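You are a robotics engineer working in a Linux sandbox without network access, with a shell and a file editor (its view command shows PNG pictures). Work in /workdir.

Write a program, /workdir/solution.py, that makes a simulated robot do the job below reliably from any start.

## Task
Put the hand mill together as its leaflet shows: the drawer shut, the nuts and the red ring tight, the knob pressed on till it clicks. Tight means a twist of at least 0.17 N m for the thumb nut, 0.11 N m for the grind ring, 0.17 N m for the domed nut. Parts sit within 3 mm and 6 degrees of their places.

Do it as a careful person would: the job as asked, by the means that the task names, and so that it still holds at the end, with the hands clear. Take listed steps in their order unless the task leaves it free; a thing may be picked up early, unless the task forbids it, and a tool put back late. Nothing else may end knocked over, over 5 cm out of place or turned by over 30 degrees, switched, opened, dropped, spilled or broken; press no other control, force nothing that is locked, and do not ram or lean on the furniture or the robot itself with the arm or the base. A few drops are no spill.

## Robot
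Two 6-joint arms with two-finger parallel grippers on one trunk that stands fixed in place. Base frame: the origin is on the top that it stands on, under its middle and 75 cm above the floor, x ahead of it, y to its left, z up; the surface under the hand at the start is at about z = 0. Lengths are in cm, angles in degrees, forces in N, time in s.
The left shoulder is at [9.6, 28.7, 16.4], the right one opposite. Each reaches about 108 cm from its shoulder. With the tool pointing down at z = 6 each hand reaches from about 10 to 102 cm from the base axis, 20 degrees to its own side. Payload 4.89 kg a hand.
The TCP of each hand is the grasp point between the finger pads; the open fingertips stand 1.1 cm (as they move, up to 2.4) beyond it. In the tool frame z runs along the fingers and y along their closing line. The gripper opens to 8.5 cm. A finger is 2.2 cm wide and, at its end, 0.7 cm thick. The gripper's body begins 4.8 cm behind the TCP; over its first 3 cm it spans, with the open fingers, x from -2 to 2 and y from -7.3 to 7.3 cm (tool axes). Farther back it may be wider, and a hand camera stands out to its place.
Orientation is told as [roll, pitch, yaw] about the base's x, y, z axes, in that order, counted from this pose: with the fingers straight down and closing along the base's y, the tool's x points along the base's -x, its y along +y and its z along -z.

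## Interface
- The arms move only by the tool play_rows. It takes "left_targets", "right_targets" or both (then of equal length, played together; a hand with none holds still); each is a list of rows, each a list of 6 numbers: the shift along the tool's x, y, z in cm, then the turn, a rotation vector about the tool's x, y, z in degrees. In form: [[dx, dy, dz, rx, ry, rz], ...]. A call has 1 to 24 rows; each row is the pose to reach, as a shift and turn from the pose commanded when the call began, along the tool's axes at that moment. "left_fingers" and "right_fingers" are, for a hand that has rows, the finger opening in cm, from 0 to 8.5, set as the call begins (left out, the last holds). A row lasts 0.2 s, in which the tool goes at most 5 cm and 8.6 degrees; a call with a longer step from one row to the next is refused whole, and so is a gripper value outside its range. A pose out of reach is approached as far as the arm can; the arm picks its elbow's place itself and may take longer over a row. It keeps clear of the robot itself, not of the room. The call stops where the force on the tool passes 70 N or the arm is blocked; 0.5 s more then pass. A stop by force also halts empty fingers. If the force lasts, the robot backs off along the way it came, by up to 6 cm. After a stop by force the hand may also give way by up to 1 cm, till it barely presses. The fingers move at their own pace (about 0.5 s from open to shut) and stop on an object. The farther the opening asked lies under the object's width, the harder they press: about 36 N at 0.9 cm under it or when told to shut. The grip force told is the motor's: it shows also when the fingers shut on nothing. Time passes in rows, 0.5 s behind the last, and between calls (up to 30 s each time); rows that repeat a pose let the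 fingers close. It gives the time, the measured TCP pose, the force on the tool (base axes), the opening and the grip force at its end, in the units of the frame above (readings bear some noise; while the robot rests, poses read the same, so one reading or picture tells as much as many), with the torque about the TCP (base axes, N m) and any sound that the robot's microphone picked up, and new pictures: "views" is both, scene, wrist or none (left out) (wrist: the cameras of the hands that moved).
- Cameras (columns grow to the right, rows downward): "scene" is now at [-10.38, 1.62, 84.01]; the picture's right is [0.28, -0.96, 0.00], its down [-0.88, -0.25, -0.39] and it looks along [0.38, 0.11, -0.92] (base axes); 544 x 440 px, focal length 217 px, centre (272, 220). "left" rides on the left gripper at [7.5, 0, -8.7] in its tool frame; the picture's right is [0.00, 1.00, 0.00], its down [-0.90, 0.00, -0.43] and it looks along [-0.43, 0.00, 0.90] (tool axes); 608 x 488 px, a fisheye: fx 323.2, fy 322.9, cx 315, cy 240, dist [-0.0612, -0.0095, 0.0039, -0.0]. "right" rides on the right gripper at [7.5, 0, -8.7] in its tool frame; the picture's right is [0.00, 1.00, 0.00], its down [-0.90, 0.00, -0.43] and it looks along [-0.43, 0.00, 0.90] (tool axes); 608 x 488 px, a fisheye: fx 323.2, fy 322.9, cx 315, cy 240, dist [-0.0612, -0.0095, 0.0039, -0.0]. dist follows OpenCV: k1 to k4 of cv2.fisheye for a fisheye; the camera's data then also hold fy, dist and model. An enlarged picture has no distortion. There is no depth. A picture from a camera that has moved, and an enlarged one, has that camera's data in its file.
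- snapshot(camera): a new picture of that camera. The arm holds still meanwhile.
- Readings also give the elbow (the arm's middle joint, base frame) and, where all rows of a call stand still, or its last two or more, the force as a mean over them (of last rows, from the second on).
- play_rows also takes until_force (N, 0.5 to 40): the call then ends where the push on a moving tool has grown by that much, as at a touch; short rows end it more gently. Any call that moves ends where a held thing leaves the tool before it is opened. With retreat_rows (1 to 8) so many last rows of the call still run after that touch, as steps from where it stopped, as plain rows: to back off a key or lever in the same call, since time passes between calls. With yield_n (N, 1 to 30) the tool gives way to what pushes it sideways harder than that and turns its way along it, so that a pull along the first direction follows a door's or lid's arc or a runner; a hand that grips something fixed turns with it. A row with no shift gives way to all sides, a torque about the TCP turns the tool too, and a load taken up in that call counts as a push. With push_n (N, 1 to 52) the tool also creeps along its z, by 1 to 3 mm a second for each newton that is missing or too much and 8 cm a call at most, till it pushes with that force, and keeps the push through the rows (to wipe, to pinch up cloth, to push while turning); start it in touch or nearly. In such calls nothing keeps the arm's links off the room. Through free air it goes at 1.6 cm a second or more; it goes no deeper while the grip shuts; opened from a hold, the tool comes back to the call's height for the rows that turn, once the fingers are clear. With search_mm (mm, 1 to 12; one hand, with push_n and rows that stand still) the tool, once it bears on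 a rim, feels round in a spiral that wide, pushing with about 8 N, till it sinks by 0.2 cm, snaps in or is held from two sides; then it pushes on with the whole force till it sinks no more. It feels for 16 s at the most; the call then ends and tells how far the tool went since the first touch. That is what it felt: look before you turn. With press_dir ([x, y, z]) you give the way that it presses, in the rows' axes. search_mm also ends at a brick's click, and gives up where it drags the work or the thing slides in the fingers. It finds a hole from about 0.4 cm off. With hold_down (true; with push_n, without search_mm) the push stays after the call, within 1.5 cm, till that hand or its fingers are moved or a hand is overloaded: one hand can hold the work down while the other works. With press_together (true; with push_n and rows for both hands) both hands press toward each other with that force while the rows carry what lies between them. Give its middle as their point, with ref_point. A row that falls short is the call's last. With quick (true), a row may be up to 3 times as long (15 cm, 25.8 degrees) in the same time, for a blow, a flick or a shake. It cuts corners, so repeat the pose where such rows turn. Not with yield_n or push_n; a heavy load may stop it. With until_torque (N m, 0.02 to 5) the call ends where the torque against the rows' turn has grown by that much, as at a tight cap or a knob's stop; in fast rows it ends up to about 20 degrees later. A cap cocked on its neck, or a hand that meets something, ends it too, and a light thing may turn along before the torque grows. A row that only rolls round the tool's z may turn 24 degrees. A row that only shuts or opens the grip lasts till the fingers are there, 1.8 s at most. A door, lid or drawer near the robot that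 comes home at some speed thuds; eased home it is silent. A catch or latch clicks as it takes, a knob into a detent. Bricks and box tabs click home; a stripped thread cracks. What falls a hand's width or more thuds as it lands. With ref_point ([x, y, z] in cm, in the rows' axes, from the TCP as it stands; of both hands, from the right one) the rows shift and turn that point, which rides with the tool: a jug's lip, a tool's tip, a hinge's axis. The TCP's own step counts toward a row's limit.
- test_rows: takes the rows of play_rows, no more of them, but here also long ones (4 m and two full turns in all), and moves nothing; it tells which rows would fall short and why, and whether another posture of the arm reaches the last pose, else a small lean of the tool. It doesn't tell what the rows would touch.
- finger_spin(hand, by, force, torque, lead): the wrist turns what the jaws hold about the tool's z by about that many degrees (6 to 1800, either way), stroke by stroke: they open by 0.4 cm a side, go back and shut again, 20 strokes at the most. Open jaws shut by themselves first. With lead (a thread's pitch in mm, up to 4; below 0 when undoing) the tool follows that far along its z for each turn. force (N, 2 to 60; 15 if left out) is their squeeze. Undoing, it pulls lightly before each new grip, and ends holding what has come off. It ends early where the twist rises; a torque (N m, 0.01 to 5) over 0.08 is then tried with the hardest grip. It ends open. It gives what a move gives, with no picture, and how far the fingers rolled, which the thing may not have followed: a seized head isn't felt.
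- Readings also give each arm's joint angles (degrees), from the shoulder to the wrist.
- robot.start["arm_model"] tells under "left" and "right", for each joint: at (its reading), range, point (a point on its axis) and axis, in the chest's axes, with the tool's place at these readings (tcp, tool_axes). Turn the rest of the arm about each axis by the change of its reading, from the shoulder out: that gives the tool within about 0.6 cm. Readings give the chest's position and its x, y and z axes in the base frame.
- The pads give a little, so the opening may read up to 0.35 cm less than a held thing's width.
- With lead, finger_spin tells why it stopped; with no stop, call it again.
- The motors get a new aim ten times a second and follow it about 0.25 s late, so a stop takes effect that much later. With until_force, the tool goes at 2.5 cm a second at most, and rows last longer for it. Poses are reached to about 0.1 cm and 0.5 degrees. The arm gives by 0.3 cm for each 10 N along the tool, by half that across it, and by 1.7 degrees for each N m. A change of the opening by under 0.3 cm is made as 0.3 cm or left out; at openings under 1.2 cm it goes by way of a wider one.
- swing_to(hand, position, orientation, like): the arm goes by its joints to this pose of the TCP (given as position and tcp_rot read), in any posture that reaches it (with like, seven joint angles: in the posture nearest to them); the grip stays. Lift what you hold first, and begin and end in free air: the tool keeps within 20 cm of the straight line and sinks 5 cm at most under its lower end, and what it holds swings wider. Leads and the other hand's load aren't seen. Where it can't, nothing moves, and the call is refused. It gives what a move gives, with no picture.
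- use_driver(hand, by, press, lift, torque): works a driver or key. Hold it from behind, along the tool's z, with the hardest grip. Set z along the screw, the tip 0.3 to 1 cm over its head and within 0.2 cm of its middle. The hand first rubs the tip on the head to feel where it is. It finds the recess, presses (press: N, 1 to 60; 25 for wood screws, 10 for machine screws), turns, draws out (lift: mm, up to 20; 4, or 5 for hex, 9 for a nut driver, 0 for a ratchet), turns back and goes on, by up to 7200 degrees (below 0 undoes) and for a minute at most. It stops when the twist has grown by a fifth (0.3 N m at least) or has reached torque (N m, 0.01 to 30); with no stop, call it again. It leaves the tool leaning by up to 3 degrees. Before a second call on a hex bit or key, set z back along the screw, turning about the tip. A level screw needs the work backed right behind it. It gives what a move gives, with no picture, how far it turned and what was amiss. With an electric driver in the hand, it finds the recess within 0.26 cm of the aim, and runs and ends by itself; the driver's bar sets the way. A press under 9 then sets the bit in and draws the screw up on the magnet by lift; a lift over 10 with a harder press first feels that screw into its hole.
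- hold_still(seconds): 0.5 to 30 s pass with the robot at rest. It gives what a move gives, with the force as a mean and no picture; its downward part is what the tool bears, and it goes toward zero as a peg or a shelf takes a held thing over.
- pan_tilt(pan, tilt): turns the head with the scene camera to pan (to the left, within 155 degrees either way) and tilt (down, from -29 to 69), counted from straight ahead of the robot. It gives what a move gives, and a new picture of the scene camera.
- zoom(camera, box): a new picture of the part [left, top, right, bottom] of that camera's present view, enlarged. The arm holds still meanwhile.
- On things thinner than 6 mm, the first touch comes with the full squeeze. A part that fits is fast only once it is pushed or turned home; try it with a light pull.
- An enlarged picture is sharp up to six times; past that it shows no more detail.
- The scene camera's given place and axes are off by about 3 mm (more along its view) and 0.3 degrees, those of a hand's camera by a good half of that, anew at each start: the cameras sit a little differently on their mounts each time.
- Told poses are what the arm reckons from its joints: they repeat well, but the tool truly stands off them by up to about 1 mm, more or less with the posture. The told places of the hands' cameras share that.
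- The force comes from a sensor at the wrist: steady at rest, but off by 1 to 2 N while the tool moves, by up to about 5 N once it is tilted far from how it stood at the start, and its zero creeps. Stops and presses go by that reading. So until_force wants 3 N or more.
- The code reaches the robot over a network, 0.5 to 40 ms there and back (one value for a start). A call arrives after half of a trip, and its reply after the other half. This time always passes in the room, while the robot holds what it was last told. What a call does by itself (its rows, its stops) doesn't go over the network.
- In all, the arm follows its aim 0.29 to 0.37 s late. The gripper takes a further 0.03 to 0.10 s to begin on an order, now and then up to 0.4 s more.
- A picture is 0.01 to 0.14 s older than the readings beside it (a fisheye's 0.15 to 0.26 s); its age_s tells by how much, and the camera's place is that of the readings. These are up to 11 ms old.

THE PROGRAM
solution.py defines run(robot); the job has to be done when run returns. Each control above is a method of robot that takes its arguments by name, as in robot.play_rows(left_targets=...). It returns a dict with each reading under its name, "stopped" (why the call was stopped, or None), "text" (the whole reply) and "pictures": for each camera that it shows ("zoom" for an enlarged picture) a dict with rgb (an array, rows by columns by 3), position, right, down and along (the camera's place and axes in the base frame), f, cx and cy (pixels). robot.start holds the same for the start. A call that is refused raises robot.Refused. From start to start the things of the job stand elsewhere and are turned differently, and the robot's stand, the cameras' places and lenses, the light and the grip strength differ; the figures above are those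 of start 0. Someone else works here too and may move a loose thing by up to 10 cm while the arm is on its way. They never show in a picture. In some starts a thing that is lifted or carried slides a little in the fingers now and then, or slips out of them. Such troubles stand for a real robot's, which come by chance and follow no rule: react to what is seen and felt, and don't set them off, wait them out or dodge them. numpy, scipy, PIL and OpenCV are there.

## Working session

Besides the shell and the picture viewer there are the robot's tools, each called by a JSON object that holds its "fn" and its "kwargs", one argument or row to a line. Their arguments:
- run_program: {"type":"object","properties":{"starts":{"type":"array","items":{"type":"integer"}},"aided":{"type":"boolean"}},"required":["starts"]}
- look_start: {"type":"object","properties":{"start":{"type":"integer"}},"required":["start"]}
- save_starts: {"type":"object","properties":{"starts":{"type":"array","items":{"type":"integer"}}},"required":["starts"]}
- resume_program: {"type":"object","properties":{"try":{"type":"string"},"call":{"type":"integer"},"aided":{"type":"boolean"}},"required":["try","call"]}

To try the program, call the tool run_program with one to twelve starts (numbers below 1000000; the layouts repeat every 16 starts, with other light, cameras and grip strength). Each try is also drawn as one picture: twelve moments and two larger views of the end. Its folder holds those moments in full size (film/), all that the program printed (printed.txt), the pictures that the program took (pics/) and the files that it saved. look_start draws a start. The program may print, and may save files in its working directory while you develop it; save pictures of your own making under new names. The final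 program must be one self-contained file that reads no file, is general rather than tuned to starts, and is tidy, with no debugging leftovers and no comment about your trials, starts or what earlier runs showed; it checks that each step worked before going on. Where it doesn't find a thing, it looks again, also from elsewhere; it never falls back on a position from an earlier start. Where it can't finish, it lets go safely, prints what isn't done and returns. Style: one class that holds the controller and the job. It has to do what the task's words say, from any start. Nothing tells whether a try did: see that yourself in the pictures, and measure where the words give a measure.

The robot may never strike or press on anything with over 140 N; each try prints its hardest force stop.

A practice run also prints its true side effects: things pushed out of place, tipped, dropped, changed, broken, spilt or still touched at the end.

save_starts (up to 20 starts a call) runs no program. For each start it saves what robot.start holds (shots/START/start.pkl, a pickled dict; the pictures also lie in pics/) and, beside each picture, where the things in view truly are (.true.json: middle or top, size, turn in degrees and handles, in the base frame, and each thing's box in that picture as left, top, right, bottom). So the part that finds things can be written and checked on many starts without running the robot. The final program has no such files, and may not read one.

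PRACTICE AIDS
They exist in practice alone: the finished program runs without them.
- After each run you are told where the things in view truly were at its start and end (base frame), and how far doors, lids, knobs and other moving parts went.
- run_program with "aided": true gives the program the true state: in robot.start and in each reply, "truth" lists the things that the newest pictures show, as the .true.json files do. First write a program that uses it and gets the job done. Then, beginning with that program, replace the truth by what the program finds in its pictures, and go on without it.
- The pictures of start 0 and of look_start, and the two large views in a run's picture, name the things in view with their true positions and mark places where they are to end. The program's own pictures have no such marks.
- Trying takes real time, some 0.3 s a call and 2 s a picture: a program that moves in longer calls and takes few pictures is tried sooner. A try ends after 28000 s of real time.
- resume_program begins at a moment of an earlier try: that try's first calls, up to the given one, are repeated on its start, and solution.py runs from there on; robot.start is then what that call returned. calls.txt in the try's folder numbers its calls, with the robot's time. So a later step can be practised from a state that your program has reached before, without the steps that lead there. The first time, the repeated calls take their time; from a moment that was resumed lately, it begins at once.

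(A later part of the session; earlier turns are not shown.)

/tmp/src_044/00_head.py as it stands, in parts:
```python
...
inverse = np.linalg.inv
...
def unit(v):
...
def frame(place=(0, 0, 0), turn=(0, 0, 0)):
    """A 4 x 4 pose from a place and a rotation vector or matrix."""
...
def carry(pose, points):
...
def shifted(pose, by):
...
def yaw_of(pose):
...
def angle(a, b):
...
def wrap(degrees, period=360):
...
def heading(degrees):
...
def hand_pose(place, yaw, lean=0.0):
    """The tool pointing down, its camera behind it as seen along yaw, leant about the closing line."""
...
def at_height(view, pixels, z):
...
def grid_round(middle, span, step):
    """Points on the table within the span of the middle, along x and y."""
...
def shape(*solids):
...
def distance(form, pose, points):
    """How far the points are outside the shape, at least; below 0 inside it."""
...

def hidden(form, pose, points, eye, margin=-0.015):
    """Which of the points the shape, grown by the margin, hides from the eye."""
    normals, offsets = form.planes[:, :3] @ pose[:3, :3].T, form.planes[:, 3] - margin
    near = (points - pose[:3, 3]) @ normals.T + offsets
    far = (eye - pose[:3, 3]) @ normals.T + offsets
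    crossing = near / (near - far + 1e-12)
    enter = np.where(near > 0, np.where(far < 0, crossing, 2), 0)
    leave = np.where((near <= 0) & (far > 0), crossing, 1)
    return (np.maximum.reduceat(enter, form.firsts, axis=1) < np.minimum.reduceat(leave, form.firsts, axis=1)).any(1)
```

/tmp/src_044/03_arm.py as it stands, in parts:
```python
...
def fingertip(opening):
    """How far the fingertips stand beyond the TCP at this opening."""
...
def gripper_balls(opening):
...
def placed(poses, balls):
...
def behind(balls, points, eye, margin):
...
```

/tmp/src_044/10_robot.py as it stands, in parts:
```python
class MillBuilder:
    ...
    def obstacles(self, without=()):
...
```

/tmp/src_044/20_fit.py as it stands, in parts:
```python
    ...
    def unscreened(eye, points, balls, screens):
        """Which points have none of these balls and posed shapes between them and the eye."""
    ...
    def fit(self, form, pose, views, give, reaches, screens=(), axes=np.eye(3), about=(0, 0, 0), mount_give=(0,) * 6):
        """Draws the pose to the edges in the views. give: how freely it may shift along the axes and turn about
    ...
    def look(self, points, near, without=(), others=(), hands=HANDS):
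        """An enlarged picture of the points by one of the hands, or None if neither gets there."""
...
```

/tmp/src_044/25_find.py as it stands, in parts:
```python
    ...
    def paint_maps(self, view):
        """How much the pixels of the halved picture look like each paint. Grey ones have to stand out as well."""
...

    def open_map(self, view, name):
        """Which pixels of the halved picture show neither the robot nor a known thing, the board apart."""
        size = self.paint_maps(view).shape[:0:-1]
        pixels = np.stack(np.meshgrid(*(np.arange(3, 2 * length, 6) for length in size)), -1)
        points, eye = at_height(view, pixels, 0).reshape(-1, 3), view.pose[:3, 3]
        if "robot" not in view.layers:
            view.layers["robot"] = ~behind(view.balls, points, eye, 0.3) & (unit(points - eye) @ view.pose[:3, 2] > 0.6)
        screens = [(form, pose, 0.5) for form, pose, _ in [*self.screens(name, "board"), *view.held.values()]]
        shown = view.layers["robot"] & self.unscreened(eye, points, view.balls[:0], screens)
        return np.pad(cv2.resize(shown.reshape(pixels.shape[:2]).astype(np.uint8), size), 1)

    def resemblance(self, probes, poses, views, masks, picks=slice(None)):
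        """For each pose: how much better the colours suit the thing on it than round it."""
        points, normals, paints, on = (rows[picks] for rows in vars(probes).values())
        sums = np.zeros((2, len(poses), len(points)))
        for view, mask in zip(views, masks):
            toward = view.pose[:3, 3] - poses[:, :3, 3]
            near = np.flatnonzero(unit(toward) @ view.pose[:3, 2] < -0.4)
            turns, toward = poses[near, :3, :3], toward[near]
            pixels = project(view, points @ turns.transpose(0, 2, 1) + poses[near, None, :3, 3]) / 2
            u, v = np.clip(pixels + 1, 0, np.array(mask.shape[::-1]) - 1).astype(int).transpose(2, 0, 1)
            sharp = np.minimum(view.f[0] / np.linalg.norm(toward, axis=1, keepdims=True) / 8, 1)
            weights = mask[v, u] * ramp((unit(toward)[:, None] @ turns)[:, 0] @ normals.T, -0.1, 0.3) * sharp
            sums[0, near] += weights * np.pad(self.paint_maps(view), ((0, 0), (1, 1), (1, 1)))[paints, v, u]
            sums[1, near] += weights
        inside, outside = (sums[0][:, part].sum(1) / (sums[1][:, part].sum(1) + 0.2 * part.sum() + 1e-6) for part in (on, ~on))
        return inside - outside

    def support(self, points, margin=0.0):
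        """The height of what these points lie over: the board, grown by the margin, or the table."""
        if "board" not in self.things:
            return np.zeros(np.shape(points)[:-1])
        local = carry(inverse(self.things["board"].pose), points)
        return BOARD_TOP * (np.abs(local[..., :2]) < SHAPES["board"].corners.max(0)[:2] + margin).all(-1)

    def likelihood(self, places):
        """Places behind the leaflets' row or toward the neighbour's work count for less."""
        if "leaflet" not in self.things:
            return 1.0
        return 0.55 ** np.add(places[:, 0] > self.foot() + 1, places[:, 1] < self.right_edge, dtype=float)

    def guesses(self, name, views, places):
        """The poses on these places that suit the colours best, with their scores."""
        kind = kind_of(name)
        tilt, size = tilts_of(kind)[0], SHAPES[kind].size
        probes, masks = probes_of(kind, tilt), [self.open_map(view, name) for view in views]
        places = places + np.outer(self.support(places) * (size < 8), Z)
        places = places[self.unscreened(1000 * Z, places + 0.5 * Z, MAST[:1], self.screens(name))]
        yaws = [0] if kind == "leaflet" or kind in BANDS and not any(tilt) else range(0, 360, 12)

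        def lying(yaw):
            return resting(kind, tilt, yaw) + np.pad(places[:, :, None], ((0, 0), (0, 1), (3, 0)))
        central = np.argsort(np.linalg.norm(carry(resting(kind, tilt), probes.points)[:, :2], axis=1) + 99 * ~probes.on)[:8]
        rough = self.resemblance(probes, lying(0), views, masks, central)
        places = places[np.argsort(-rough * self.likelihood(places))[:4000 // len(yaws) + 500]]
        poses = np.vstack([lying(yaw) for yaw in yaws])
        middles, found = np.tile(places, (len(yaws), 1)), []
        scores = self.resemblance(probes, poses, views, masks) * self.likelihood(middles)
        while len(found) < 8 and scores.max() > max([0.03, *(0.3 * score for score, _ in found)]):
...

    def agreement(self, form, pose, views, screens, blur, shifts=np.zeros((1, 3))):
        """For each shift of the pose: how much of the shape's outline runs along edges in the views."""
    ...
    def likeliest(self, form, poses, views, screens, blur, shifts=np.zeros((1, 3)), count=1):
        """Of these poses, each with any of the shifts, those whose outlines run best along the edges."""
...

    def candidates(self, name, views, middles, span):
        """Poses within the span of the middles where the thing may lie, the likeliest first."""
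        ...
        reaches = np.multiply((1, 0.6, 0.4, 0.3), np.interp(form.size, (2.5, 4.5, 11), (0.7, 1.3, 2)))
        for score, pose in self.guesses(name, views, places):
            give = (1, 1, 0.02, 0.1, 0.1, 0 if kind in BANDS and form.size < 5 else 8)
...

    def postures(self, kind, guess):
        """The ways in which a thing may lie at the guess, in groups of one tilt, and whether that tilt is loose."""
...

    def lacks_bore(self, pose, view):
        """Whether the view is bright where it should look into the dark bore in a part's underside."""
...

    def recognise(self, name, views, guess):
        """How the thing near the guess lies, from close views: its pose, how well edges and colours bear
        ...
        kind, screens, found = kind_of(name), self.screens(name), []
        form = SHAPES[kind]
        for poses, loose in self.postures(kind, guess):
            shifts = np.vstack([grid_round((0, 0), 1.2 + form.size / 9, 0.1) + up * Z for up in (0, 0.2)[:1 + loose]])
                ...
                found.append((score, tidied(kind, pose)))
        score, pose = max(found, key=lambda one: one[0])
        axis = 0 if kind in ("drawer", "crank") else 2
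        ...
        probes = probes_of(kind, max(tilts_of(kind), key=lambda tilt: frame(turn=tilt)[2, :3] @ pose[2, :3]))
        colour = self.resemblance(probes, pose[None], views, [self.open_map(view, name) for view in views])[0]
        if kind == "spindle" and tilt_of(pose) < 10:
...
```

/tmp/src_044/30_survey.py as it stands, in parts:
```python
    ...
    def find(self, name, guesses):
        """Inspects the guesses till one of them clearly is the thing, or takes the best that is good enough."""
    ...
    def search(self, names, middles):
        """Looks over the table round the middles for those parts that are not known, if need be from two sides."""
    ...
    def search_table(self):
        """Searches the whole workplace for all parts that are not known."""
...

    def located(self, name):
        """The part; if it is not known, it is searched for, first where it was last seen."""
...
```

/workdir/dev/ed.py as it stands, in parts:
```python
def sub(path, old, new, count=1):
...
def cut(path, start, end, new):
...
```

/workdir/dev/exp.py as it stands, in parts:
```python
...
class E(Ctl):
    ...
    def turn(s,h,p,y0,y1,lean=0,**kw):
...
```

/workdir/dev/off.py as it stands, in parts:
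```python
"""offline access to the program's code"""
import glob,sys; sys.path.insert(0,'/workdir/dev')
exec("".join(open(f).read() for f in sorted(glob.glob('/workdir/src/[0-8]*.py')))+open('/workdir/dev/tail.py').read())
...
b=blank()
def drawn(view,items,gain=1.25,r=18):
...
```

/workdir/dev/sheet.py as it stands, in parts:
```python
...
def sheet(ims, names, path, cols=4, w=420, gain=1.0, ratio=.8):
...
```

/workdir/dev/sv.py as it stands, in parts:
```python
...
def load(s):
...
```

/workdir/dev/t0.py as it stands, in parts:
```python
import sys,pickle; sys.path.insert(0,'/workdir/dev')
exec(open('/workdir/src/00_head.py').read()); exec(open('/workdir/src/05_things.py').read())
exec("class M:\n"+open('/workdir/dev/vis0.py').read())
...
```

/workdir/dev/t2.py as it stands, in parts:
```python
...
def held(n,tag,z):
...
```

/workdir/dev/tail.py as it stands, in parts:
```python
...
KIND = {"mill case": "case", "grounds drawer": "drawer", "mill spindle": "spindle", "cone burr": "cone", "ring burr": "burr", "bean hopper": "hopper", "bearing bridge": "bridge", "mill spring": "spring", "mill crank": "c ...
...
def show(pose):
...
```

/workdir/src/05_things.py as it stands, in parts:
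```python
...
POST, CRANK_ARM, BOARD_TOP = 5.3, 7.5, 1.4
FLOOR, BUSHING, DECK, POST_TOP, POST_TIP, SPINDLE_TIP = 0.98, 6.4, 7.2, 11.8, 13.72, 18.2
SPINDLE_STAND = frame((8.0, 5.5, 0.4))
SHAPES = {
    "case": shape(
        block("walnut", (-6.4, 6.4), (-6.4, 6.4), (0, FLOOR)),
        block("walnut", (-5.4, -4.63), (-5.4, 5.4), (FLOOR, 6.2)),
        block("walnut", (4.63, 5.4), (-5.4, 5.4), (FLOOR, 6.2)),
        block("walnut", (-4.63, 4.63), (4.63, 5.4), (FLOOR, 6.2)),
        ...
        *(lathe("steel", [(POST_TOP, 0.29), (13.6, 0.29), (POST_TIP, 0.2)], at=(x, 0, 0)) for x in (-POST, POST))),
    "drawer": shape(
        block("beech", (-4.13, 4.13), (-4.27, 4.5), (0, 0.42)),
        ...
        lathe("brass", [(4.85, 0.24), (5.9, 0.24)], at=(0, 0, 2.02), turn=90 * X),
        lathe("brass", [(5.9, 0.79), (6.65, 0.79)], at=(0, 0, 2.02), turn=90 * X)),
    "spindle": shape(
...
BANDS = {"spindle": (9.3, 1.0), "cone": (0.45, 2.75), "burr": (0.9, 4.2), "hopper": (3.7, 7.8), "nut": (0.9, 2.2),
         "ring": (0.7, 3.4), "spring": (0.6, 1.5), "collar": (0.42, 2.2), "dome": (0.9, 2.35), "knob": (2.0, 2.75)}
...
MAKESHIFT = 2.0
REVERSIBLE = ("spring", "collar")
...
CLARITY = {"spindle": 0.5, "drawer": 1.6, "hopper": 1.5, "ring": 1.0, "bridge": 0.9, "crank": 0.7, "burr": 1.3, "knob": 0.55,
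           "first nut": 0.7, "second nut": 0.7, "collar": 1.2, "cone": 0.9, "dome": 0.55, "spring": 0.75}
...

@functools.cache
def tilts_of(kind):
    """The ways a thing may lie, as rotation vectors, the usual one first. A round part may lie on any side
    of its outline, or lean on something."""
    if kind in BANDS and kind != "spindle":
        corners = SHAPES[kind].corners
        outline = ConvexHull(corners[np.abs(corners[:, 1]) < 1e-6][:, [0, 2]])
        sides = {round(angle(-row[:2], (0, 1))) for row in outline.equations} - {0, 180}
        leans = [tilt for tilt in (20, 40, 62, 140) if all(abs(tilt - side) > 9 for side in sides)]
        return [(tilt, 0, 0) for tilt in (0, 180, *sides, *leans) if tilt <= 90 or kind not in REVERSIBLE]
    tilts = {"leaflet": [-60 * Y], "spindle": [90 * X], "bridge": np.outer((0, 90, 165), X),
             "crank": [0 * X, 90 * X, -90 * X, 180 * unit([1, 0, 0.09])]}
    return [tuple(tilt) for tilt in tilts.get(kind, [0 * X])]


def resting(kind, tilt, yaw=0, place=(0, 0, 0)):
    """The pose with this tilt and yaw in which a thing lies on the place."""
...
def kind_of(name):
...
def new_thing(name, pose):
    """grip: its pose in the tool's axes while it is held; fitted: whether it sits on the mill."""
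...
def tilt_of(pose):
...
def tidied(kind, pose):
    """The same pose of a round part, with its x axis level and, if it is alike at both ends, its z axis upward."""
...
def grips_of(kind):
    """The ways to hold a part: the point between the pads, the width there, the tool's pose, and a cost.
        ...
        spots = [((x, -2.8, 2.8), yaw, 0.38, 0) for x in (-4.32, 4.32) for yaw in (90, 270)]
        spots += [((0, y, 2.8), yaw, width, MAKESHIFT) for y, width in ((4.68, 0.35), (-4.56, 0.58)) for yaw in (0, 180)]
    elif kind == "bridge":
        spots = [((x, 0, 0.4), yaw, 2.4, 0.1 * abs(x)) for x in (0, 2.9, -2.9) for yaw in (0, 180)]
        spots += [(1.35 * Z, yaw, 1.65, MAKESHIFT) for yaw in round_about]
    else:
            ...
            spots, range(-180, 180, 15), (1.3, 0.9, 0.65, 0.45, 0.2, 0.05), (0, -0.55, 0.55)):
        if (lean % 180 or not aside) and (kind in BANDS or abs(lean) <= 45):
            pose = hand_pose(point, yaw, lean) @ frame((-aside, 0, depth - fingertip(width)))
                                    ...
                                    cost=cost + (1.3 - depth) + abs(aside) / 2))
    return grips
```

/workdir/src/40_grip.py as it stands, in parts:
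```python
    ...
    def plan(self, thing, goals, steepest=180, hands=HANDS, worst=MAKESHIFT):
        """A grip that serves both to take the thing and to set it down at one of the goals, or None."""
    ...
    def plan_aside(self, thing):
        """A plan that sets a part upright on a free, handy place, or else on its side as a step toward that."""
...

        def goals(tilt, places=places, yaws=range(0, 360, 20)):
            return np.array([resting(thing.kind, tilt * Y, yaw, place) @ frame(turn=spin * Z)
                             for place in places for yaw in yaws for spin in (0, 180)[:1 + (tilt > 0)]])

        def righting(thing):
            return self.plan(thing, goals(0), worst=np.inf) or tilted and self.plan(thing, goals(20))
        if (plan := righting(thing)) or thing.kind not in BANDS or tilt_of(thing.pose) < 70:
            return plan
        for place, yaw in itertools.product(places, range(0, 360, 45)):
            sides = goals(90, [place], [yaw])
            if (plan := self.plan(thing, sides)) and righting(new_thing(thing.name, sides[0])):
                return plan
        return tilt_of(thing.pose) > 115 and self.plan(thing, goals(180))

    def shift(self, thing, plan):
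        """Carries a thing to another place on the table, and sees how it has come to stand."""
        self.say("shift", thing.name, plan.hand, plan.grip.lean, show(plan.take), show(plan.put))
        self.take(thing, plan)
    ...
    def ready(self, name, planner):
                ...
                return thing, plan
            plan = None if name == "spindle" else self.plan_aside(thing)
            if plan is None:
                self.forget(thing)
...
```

```bash
cd /workdir && python - <<'E'
import sys; sys.path.insert(0,'/workdir/dev')
from ed import *
F='src/25_find.py'
cut(F,'    def open_map(','    def resemblance(','''    def open_map(self, view, name, top):
        """Which pixels of the halved picture show neither the robot nor a known thing, but for the top searched."""
        size = self.paint_maps(view).shape[:0:-1]
        pixels = np.stack(np.meshgrid(*(np.arange(3, 2 * length, 6) for length in size)), -1)
        points, eye = at_height(view, pixels, 0).reshape(-1, 3), view.pose[:3, 3]
        if "robot" not in view.layers:
            view.layers["robot"] = ~behind(view.balls, points, eye, 0.3) & (unit(points - eye) @ view.pose[:3, 2] > 0.6)
        if top == "case":
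            points = at_height(view, pixels, DECK).reshape(-1, 3)
        screens = [(form, pose, 0.5) for form, pose, _ in [*self.screens(name, top), *view.held.values()]]
        shown = view.layers["robot"] & self.unscreened(eye, points, view.balls[:0], screens)
        return np.pad(cv2.resize(shown.reshape(pixels.shape[:2]).astype(np.uint8), size), 1)

''')
cut(F,'    def support(','    def likelihood(','''    def support(self, points, top, margin=0.0):
        """The height of what these points lie over: the top of the board or the case, grown by the margin, or the table."""
        if top not in self.things:
            return np.zeros(np.shape(points)[:-1])
        local = carry(inverse(self.things[top].pose), points)
        return TOPS[top] * (np.abs(local[..., :2]) < SHAPES[top].corners.max(0)[:2] + margin).all(-1)

''')
sub(F,'def guesses(self, name, views, places):','def guesses(self, name, views, places, top):')
sub(F,'''[self.open_map(view, name) for view in views]
        places = places + np.outer(self.support(places) * (size < 8), Z)''','''[self.open_map(view, name, top) for view in views]
        places = places + np.outer(self.support(places, top) * (size < 8), Z)''')
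sub(F,'def candidates(self, name, views, middles, span):','def candidates(self, name, views, middles, span, top="board"):')
sub(F,'self.guesses(name, views, places):','self.guesses(name, views, places, top):')
cut(F,'    def postures(','    def lacks_bore(','''    def postures(self, kind, guess, top):
        """The ways in which a thing may lie at the guess, in groups of one tilt, and whether that tilt is loose."""
        place = carry(guess, SHAPES[kind].middle)
        if kind == "spindle" and tilt_of(guess) < 10:
            yield [guess], False
            return
        for tilt, height in itertools.product(tilts_of(kind), {float(self.support(place, top, margin)) for margin in (-1.5, 1.0)}):
            loose = np.linalg.norm(tilt) % 180 > 1 or kind == "crank" and any(tilt)
            groups = ([range(0, 360, 12 if loose else 360)] if kind in BANDS and kind != "spindle" else
                      yaw_of(guess) + np.add.outer(np.arange(0, 360, 90), (-5, -2, 0, 2, 5)))
            for yaws in groups:
                yield [resting(kind, tilt, yaw, (*place[:2], height)) for yaw in yaws], loose

    def tumbled(self, form, views, guess, screens):
        """Poses in which a large thing may lean on others near the guess, fitted from many beginnings."""
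        leans = Rotation.from_rotvec([0 * X, *20 * heading(np.arange(0, 360, 45))], degrees=True)
        turns = [lean * quarter for lean in leans for quarter in Rotation.create_group("C4")]
        turns = [*(turn.as_matrix() @ guess[:3, :3] for turn in turns), *Rotation.random(90, self.random).as_matrix()]
        starts, found = [frame(carry(guess, form.middle), turn) @ frame(-form.middle) for turn in turns], []
        floor = carry(guess, form.corners)[:, 2].min()
        starts = [shifted(pose, (floor - carry(pose, form.corners)[:, 2].min()) * Z) for pose in starts]
        for _ in range(3):
            for pose in starts:
                pose, _ = self.fit(form, pose, views, (1, 1, 1, 15, 15, 15), (1.2, 0.8, 0.5, 0.3, 0.18, 0.1, 0.07), screens,
                                   about=form.middle)
                if carry(pose, form.corners)[:, 2].min() > -0.4:
                    found.append((self.agreement(form, pose, views, screens, 0)[0], pose))
            found.sort(key=lambda one: -one[0])
            starts = [pose @ frame(form.middle, turn) @ frame(-form.middle)
                      for _, pose in found[:2] for turn in Rotation.create_group("O").as_matrix()]
        return found[:10]

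    def propped(self, name, pose):
        """Whether a round part lies on a side that it can rest on, or has a known thing to lean on."""
        kind = kind_of(name)
        return (any(abs(tilt_of(pose) - side) < 8 for side in sides_of(kind))
                or self.obstacles([name]).query(carry(pose, SHAPES[kind].cloud))[0].min() < 0.45)

''')
cut(F,'        form = SHAPES[kind]\n        for poses, loose','        score, pose = max(found','''        form, top = SHAPES[kind], "case" if guess[2, 3] > DECK / 2 else "board"
        for poses, loose in self.postures(kind, guess, top):
            shifts = np.vstack([grid_round((0, 0), 1.2 + form.size / 9, 0.1) + up * Z for up in (0, 0.2)[:1 + loose]])
            spin = 0 if kind in BANDS and not loose else 5
            give = (0.3, 0.3, 0.3, 10, 10, spin) if loose else (0.3, 0.3, 0.02, 0.1, 0.1, spin)
            for pose in self.likeliest(form, poses, views, screens, 0.04, shifts, 3 if len(poses) > 5 else 1):
                pose, _ = self.fit(form, pose, views, give, (0.15, 0.1, 0.1, 0.07, 0.06), screens, about=form.middle)
                score = self.agreement(form, pose, views, screens, 0)[0] * (0.88 if loose or tilt_of(pose) > 5 else 1)
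                if loose and kind in BANDS and not self.propped(name, pose):
                    score *= 0.75
                if kind in ("dome", "knob") and any(self.lacks_bore(pose, view) for view in views):
                    score *= 0.6
                if not (loose and kind in BANDS and abs(wrap(tilt_of(pose), 180)) < 12):
                    found.append((score, tidied(kind, pose)))
        if self.failures and form.size > 4.5 and max(score for score, _ in found) < 0.8 * CLARITY[name]:
            found += [(0.88 * score, tidied(kind, pose)) for score, pose in self.tumbled(form, views, guess, screens)]
''')
sub(F,'[self.open_map(view, name) for view in views])[0]','[self.open_map(view, name, top) for view in views])[0]')
T='src/05_things.py'
sub(T,'SPINDLE_STAND =','TOPS = {"board": BOARD_TOP, "case": DECK}\nSPINDLE_STAND =')
cut(T,'@functools.cache\ndef tilts_of','    tilts = {"leaflet"','''@functools.cache
def sides_of(kind):
    """The tilts, other than upright and upside down, at which a round part rests on a side of its outline."""
    corners = SHAPES[kind].corners
    outline = ConvexHull(corners[np.abs(corners[:, 1]) < 1e-6][:, [0, 2]])
    return {round(angle(-row[:2], (0, 1))) for row in outline.equations} - {0, 180}


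@functools.cache
def tilts_of(kind):
    """The ways a thing may lie, as rotation vectors, the usual one first. A round part may also lean on something."""
    if kind in BANDS and kind != "spindle":
        leans = [tilt for tilt in (20, 40, 62, 140) if all(abs(tilt - side) > 9 for side in sides_of(kind))]
        return [(tilt, 0, 0) for tilt in (0, 180, *sides_of(kind), *leans) if tilt <= 90 or kind not in REVERSIBLE]
''')
sub(T,'''        spots += [((0, y, 2.8), yaw, width, MAKESHIFT) for y, width in ((4.68, 0.35), (-4.56, 0.58)) for yaw in (0, 180)]
''','''        spots += [((0, y, 2.8), yaw, width, MAKESHIFT) for y, width in ((4.68, 0.35), (-4.56, 0.58)) for yaw in (0, 180)]
        spots += [((0, -6.3, 2.02), yaw, 1.58, MAKESHIFT + 1) for yaw in (90, 270)]
''')
cut(T,'        if (lean % 180 or not aside)','    return grips','''        if (lean % 180 or not aside) and (kind in BANDS or abs(lean) <= 45 or depth in (0.9, 0.45) and not aside):
            pose = hand_pose(point, yaw, lean) @ frame((-aside, 0, depth - fingertip(width)))
            balls = placed(pose, gripper_balls(round(width, 1)))
            if kind in BANDS or (distance(SHAPES[kind], np.eye(4), balls[:, :3]) > balls[:, 3] - 0.12).all():
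                more = (1.3 - depth) + abs(aside) / 2 + MAKESHIFT * (kind not in BANDS and abs(lean) > 45)
                grips.append(Record(point=np.array(point), width=width, lean=lean, pose=pose, cost=cost + more))
''')
G='src/40_grip.py'
cut(G,'        def goals(tilt, places','    def shift(','''        def goals(tilt, places=places, yaws=range(0, 360, 20)):
            axis = X if thing.kind == "drawer" else Y
            return np.array([resting(thing.kind, sign * tilt * axis, yaw + 90 * (1 - sign), place)
                             for place in places for yaw in yaws for sign in (1, -1)[:1 + (tilt > 0)]])

        def righting(thing):
            tilts = (90,) if thing.kind == "spindle" else (0, 20) if thing.kind in BANDS else (0, 20, 45, 62)
            return next(filter(None, (self.plan(thing, goals(tilt), worst=np.inf) for tilt in tilts[:4 if tilted else 1])), None)
        if (plan := righting(thing)) or thing.kind not in BANDS or tilt_of(thing.pose) < 70:
            return plan
        for place, yaw in itertools.product(places, range(0, 360, 45)):
            sides = goals(90, [place], [yaw])
            if (plan := self.plan(thing, sides)) and righting(new_thing(thing.name, sides[0])):
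                return plan
        return tilt_of(thing.pose) > 115 and self.plan(thing, goals(180))

''')
sub(G,'plan = None if name == "spindle" else self.plan_aside(thing)\n            if plan is None:','if not (plan := self.plan_aside(thing)):')
S='src/30_survey.py'
cut(S,'    def located(',None,'''    def search_deck(self, name):
        """Looks from three sides whether the part has fallen onto the case."""
        case, views = self.things["case"].pose, []
        for _ in range(3):
            views += filter(None, [self.look(carry(case, grid_round((0, 0), 6.5, 3.2) + DECK * Z), 25, ["case"], views)])
        self.find(name, self.candidates(name, views, [case[:2, 3]], 8, "case"))

    def located(self, name):
        """The part; if it is not known, it is searched for, first where it was last seen."""
        if name not in self.things and name in self.last_seen:
            self.search([name], [self.last_seen[name]])
        if name not in self.things and name in self.last_seen:
            self.search_deck(name)
        if name not in self.things:
            self.search_table()
        if name not in self.things:
            raise RuntimeError(f"the {name} is nowhere to be seen")
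        return self.things[name]
''')
E
sed -i 's/b.now={.time_s.:0}; return b/b.now={"time_s":0}; b.failures=0; b.random=np.random.default_rng(0); return b/' dev/off.py
cat > /tmp/s.py <<'E'
exec(open('/workdir/dev/off.py').read())
t0=time.time(); print({k:len(grips_of(k)) for k in ('drawer','bridge','crank','case','nut')},time.time()-t0)
b.failures=1
for f in sorted(glob.glob('/workdir/runs/044_start88/dbg/*judge_drawer*.pkl'))[1:14]:
    d=pickle.load(open(f,'rb')); V=d['views']; g=d['guess']; b.things={n:new_thing(n,p) for n,p in d['things'].items()}
    t=[t for t in d['truth'] if KIND.get(t['name'])=='drawer']
    if not t: continue
    t=t[0]; form=SHAPES['drawer']; t0=time.time()
    if np.linalg.norm(carry(g,form.middle)-t['centre'])>3 and f[-20:-17]>'097': continue
    r=b.recognise('drawer',V,g)
    print(f[-20:],len(V),f"{time.time()-t0:.1f}s",show(r.pose),t['centre']-carry(r.pose,form.middle),t['tilt'],np.array([r.score,r.colour,r.lead]))
E
python /tmp/s.py
```

```text
{'drawer': 774, 'bridge': 1296, 'crank': 2482, 'case': 504, 'nut': 408} 1.2605457305908203
087_judge_drawer.pkl 2 16.6s [35.06 26.66 4.77 y-149.5 t161.8] [-0.14 -0.04  0.11] 17 [0.99 0.18 0.06]
090_judge_drawer.pkl 2 14.7s [32.22 32.57 6.37 y-65.8 t128.8] [ 3.34 -8.19 -2.12] 17 [0.1  0.04 0.2 ]
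094_judge_drawer.pkl 2 13.6s [36.03 27.72 1.44 y120.4 t18.3] [-0.36 -1.75 -0.42] 17 [0.53 0.08 0.03]
097_judge_drawer.pkl 2 14.4s [31.91 35.97 5.79 y-164.8 t161.9] [ 4.36 -9.17 -0.76] 17 [0.12 0.06 0.44]
101_judge_drawer.pkl 2 13.5s [35.04 26.67 4.74 y-149.7 t162.4] [-0.12 -0.01  0.12] 17 [1.07 0.19 0.09]
114_judge_drawer.pkl 2 15.4s [34.98 26.84 4.77 y30.8 t162.3] [ 0.84 -1.73  0.17] 17 [0.83 0.19 0.17]
127_judge_drawer.pkl 2 17.4s [35.02 26.64 4.79 y-149.7 t162.5] [-0.09  0.03  0.08] 17 [0.95 0.17 0.02]
```

```bash
cd /workdir && cat > /tmp/s.py <<'E'
exec(open('/workdir/dev/off.py').read())
b.failures=1; ims=[]; form=SHAPES['drawer']
for n in ('087','094'):
    f=f'/workdir/runs/044_start88/dbg/{n}_judge_drawer.pkl'
    d=pickle.load(open(f,'rb')); V=d['views']; g=d['guess']; b.things={n:new_thing(n,p) for n,p in d['things'].items()}; sc=b.screens('drawer')
    if n=='087':
        R=b.tumbled(form,V,g,sc); print([(round(s,2),show(p)) for s,p in R]); up=[p for s,p in R if tilt_of(p)<30][0]; dn=R[0][1]
    for p in (up,dn):
        p,s=b.fit(form,p,V,(.3,.3,.3,5,5,5),(.2,.1,.07),sc); print(s,b.agreement(form,p,V,sc,0))
        ims+=[drawn(v,[(form,p)],r=22) for v in V]
sheet(ims,['']*8,'/workdir/pics/a.png',cols=4,w=380,ratio=1)
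E
python /tmp/s.py
```

```text
[(np.float64(1.79), '[35.06 26.66 4.77 y-149.5 t161.8]'), (np.float64(1.74), '[35.05 26.66 4.85 y-149.3 t162.0]'), (np.float64(1.73), '[35.05 26.66 4.85 y-149.3 t162.0]'), (np.float64(1.73), '[35.05 26.66 4.85 y-149.3 t162.0]'), (np.float64(1.68), '[35.93 27.19 1.38 y30.2 t17.6]'), (np.float64(1.68), '[35.93 27.19 1.38 y30.2 t17.6]'), (np.float64(1.68), '[35.93 27.19 1.38 y30.2 t17.6]'), (np.float64(1.68), '[35.93 27.19 1.38 y30.2 t17.6]'), (np.float64(1.16), '[36.17 26.80 1.52 y31.4 t18.4]'), (np.float64(0.97), '[35.61 26.85 0.66 y28.2 t5.2]')]
0.6710308767952017 [1.68]
0.5534759889655129 [1.73]
0.7539979229065233 [1.67]
0.6448520611083832 [1.84]
```

View /workdir/pics/a.png

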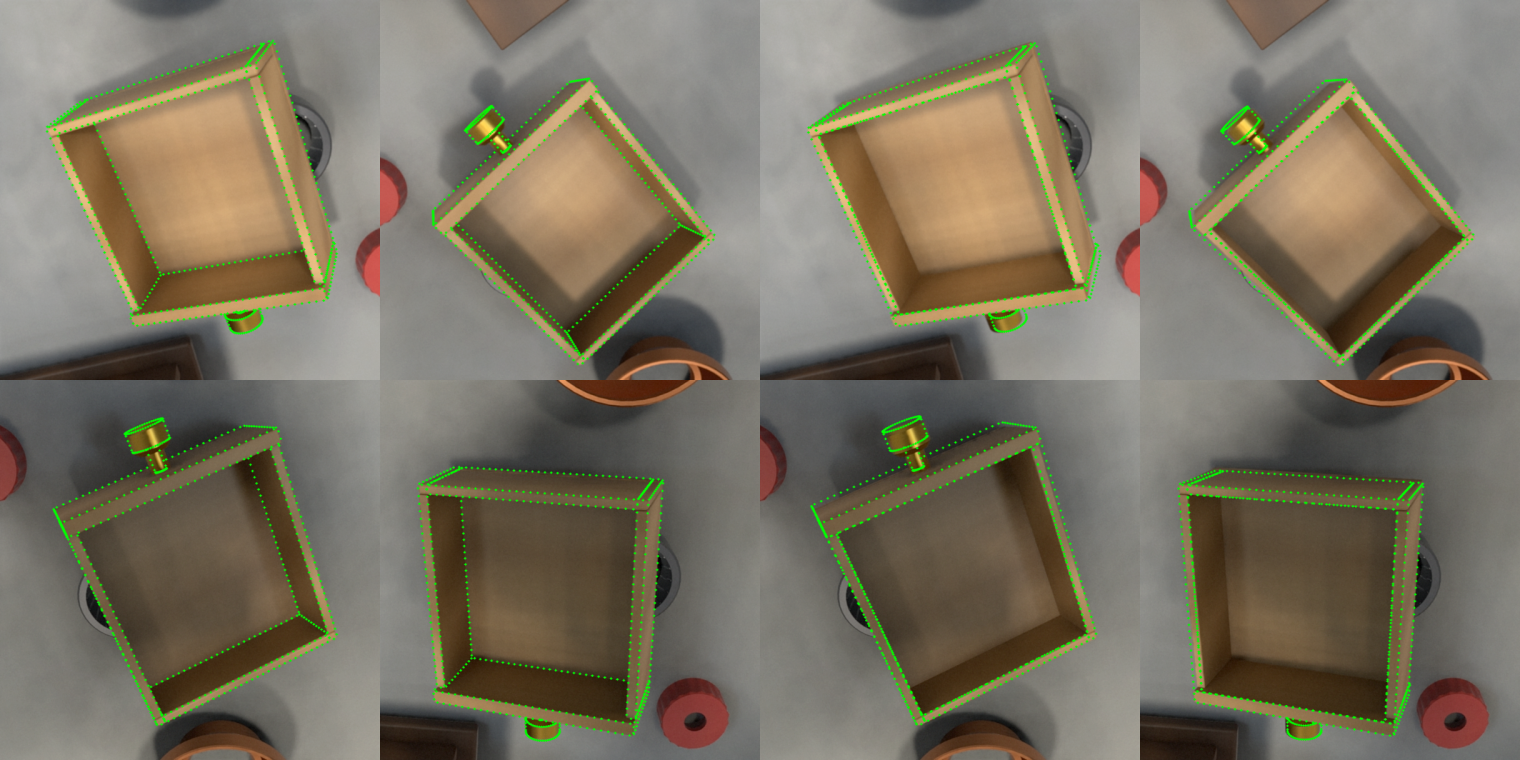

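```bash
cd /workdir && python - <<'E'
import sys; sys.path.insert(0,'/workdir/dev')
from ed import *
sub('src/00_head.py','def hidden(form','''def seamless(form):
    """The shape without the edges at which its solids join flush."""
    points, one, two = form.edges[:, :3], 0.02 * form.edges[:, 6:9], 0.02 * form.edges[:, 9:12]
    left, right, out = (distance(form, np.eye(4), points + step) < 0 for step in (one - two, two - one, one + two))
    form.edges = form.edges[out | ~(left | right)]
    return form


def hidden(form''')
sub('src/05_things.py','"drawer": shape(','"drawer": seamless(shape(')
sub('src/05_things.py','(6.65, 0.79)], at=(0, 0, 2.02), turn=90 * X)),','(6.65, 0.79)], at=(0, 0, 2.02), turn=90 * X))),')
F='src/25_find.py'
cut(F,'        starts, found = [frame(carry(guess','        for _ in range(3):','''        centre, floor, found = form.cloud.mean(0), carry(guess, form.corners)[:, 2].min(), []
        starts = [frame(carry(guess, centre), turn) @ frame(-centre) for turn in turns]
        starts = [shifted(pose, (floor - carry(pose, form.corners)[:, 2].min()) * Z) for pose in starts]
''')
sub(F,'''(1.2, 0.8, 0.5, 0.3, 0.18, 0.1, 0.07), screens,
                                   about=form.middle)''','''(1.2, 0.8, 0.5, 0.3, 0.18, 0.1, 0.07),
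                                   screens, about=centre)''')
sub(F,'pose @ frame(form.middle, turn) @ frame(-form.middle)','pose @ frame(centre, turn) @ frame(-centre)')
E
cat > /tmp/s.py <<'E'
exec(open('/workdir/dev/off.py').read())
b.failures=1
for f in sorted(glob.glob('/workdir/runs/044_start88/dbg/*judge_drawer*.pkl'))[1:24]:
    d=pickle.load(open(f,'rb')); V=d['views']; g=d['guess']; b.things={n:new_thing(n,p) for n,p in d['things'].items()}
    t=[t for t in d['truth'] if KIND.get(t['name'])=='drawer']
    if not t: continue
    t=t[0]; form=SHAPES['drawer']; t0=time.time()
    if np.linalg.norm(carry(g,form.middle)-t['centre'])>3: continue
    r=b.recognise('drawer',V,g)
    print(f[-20:],len(V),f"{time.time()-t0:.1f}s",show(r.pose),t['centre']-carry(r.pose,form.middle),t['tilt'],np.array([r.score,r.colour,r.lead]))
E
python /tmp/s.py; FROM=40 dev/two.sh dev/rec.py drawer spring knob dome cone | cut -c1-200
```

```text
087_judge_drawer.pkl 2 12.9s [35.94 27.18 1.38 y30.3 t17.6] [ 0.   -0.02 -0.08] 17 [0.92 0.29 0.4 ]
094_judge_drawer.pkl 2 12.6s [35.87 27.33 1.43 y-150.5 t18.0] [ 0.92 -1.61 -0.19] 17 [0.64 0.1  0.19]
101_judge_drawer.pkl 2 12.8s [35.97 27.21 1.31 y30.3 t17.4] [-0.03 -0.05 -0.01] 17 [0.97 0.29 0.33]
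114_judge_drawer.pkl 2 12.9s [35.95 27.20 1.38 y-149.6 t17.5] [ 0.9  -1.6  -0.08] 17 [0.68 0.29 0.27]
127_judge_drawer.pkl 2 14.1s [35.94 27.18 1.36 y30.2 t17.4] [-0.01 -0.02 -0.06] 17 [0.91 0.34 0.49]
134_judge_drawer.pkl 2 13.7s [35.96 27.19 1.40 y30.4 t17.5] [-0.03 -0.03 -0.1 ] 17 [0.92 0.3  0.26]
141_judge_drawer.pkl 2 12.8s [35.89 27.25 1.40 y30.2 t17.3] [ 0.04 -0.09 -0.1 ] 17 [0.91 0.23 0.56]
154_judge_drawer.pkl 2 11.5s [35.99 27.13 1.42 y-149.3 t17.5] [ 0.87 -1.54 -0.11] 17 [0.69 0.32 0.2 ]
156_judge_drawer.pkl 3 19.9s [36.00 27.13 1.42 y-149.3 t17.5] [ 0.86 -1.54 -0.1 ] 17 [0.62 0.31 0.21]
weak 040.66.070 dome tilt 0/0 score 0.54 lead 0.08 col 0.25 [-0.09  0.02 -0.05]
weak 040.66.074 dome tilt 0/0 score 0.49 lead 0.01 col 0.33 [-0.06  0.04 -0.07]
BAD 040.66.093 dome tilt 163/0 score 0.54 lead 0.08 col 0.32 [-0.15  0.01  0.18]
weak 040.73.071 dome tilt 0/0 score 0.61 lead 0.42 col 0.42 [-0.   -0.04 -0.05]
weak 040.74.068 dome tilt 0/0 score 0.49 lead 0.08 col 0.30 [-0.08 -0.02 -0.05]
weak 040.76.220 dome tilt 0/0 score 0.55 lead 0.34 col 0.39 [-0.15  0.02 -0.05]
BAD 044.87.068 dome tilt 158/0 score 0.49 lead 0.18 col 0.33 [ 0.56 -0.21 -0.13]
BAD 044.88.156 drawer tilt 0/17 score 0.41 lead 0.19 col 0.28 [-0.14 -0.17 -1.22]
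BAD 044.88.169 drawer tilt 0/17 score 0.47 lead 0.01 col 0.24 [-1.11  1.45 -1.21]
BAD 044.88.173 drawer tilt 0/17 score 0.41 lead 0.12 col 0.33 [-0.25 -0.03 -1.24]
BAD 044.88.180 drawer tilt 0/17 score 0.47 lead 0.03 col 0.25 [-0.19  0.23 -1.21]
BAD 044.88.233 drawer tilt 0/17 score 0.39 lead 0.00 col 0.33 [ 0.21  1.73 -1.21]
BAD 044.88.246 drawer tilt 0/17 score 0.16 lead 0.02 col 0.29 [-0.14 -0.73 -1.21]
BAD 044.88.259 drawer tilt 0/17 score 0.48 lead 0.02 col 0.30 [-0.16 -0.13 -1.21]
BAD 044.88.266 drawer tilt 0/17 score 0.41 lead 0.11 col 0.21 [-0.13 -0.12 -1.21]
BAD 044.88.318 drawer tilt 0/17 score 0.41 lead 0.06 col 0.28 [-0.15 -0.16 -1.22]
BAD 044.88.331 drawer tilt 0/17 score 0.45 lead 0.00 col 0.24 [ 0.01  0.27 -1.21]
weak 044.90.075 dome tilt 0/0 score 0.60 lead 0.18 col 0.39 [ 0.02  0.08 -0.05]
BAD 044.91.035 drawer tilt 0/0 score -0.13 lead 25.52 col 0.06 [ 2.53  1.59 -0.01]
weak 044.91.077 dome tilt 0/0 score 0.67 lead 0.29 col 0.31 [-0.02  0.01 -0.05]
dome 22 score [0.49 0.75] lead [0.01 0.33]
cone 18 score [0.79 0.99] lead [0.51 0.7 ]
drawer 33 score [-0.13  1.  ] lead [0.   0.26]
knob 22 score [0.75 0.91] lead [0.25 0.44]
spring 16 score [1.17 1.41] lead [0.38 0.51]
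dome junk 0.37/0.18 0.50/0.50 0.51/0.54 0.31/0.49
spring junk 0.34/0.08
drawer junk -0.05/0.20 -0.13/0.06 0.02/0.13 0.02/0.10 -0.03/0.10 0.08/-0.09 -0.02/0.06 -0.02/0.15 -0.07/-0.04 -0.01/0.14
cone junk 0.25/0.04
1.8s each
BAD 040.66.053 knob tilt 20/0 score 0.75 lead 0.01 col 0.25 [-0.1   0.2   0.05]
weak 040.66.072 dome tilt 0/0 score 0.55 lead 0.22 col 0.33 [-0.04  0.03 -0.06]
weak 040.74.070 dome tilt 0/0 score 0.66 lead 0.50 col 0.31 [-0.05 -0.05 -0.06]
weak 044.82.068 dome tilt 0/0 score 0.67 lead 0.47 col 0.37 [ 0.02 -0.   -0.05]
BAD 044.88.087 drawer tilt 0/17 score 0.44 lead 0.05 col 0.29 [-0.16 -0.17 -1.21]
BAD 044.88.094 drawer tilt 0/17 score 0.41 lead 0.05 col 0.15 [-0.38  0.16 -1.23]
BAD 044.88.101 drawer tilt 0/17 score 0.46 lead 0.10 col 0.34 [-0.14 -0.18 -1.23]
BAD 044.88.114 drawer tilt 0/17 score 0.50 lead 0.10 col 0.24 [-0.2  -0.08 -1.21]
BAD 044.88.127 drawer tilt 0/17 score 0.43 lead 0.02 col 0.31 [ 0.29  1.49 -1.2 ]
BAD 044.88.134 drawer tilt 0/17 score 0.44 lead 0.03 col 0.31 [-0.22 -0.08 -1.23]
BAD 044.88.141 drawer tilt 0/17 score 0.29 lead 0.20 col 0.12 [ 0.16 -0.28 -1.2 ]
BAD 044.88.154 drawer tilt 0/17 score 0.55 lead 0.12 col 0.32 [-0.15 -0.17 -1.21]
BAD 044.88.171 drawer tilt 0/17 score 0.47 lead 0.10 col 0.35 [-0.24 -0.03 -1.24]
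BAD 044.88.190 drawer tilt 0/17 score 0.31 lead 0.05 col 0.20 [-0.22 -0.28 -1.21]
BAD 044.88.203 drawer tilt 0/17 score -0.04 lead 7.47 col 0.31 [-0.45  1.18 -1.21]
BAD 044.88.216 drawer tilt 0/17 score 0.48 lead 0.10 col 0.28 [-0.17 -0.14 -1.21]
BAD 044.88.223 drawer tilt 0/17 score 0.41 lead 0.13 col 0.14 [-0.22  0.08 -1.22]
BAD 044.88.289 drawer tilt 0/17 score 0.39 lead 0.01 col 0.24 [-0.13 -0.23 -1.23]
BAD 044.88.302 drawer tilt 0/17 score 0.39 lead 0.21 col 0.31 [-0.09 -0.3  -1.22]
BAD 044.88.309 drawer tilt 0/17 score 0.40 lead 0.02 col 0.14 [-1.32  1.84 -1.22]
BAD 044.88.316 drawer tilt 0/17 score 0.54 lead 0.08 col 0.31 [-0.16 -0.16 -1.2 ]
weak 044.89.073 dome tilt 0/0 score 0.63 lead 0.44 col 0.41 [ 0.09 -0.01 -0.05]
weak 044.94.244 dome tilt 90/90 score 0.61 lead 0.23 col 0.36 [ 0.01 -0.08  0.13]
knob 17 score [0.75 1.  ] lead [0.01 0.44]
spring 17 score [1.14 1.35] lead [0.42 0.52]
drawer 37 score [-0.04  0.96] lead [0.01 0.25]
dome 23 score [0.55 0.86] lead [0.22 0.35]
cone 21 score [0.77 0.91] lead [0.46 0.72]
dome junk 0.25/0.42 0.34/0.22 0.32/0.42 0.22/0.19 0.38/0.44
spring junk 0.35/0.53
drawer junk -0.07/0.15 0.01/0.18 -0.02/-0.03 -0.02/-0.03 0.04/-0.07 0.04/-0.04 0.07/0.12 -0.02/-0.03 0.03/-0.02
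1.9s each
```

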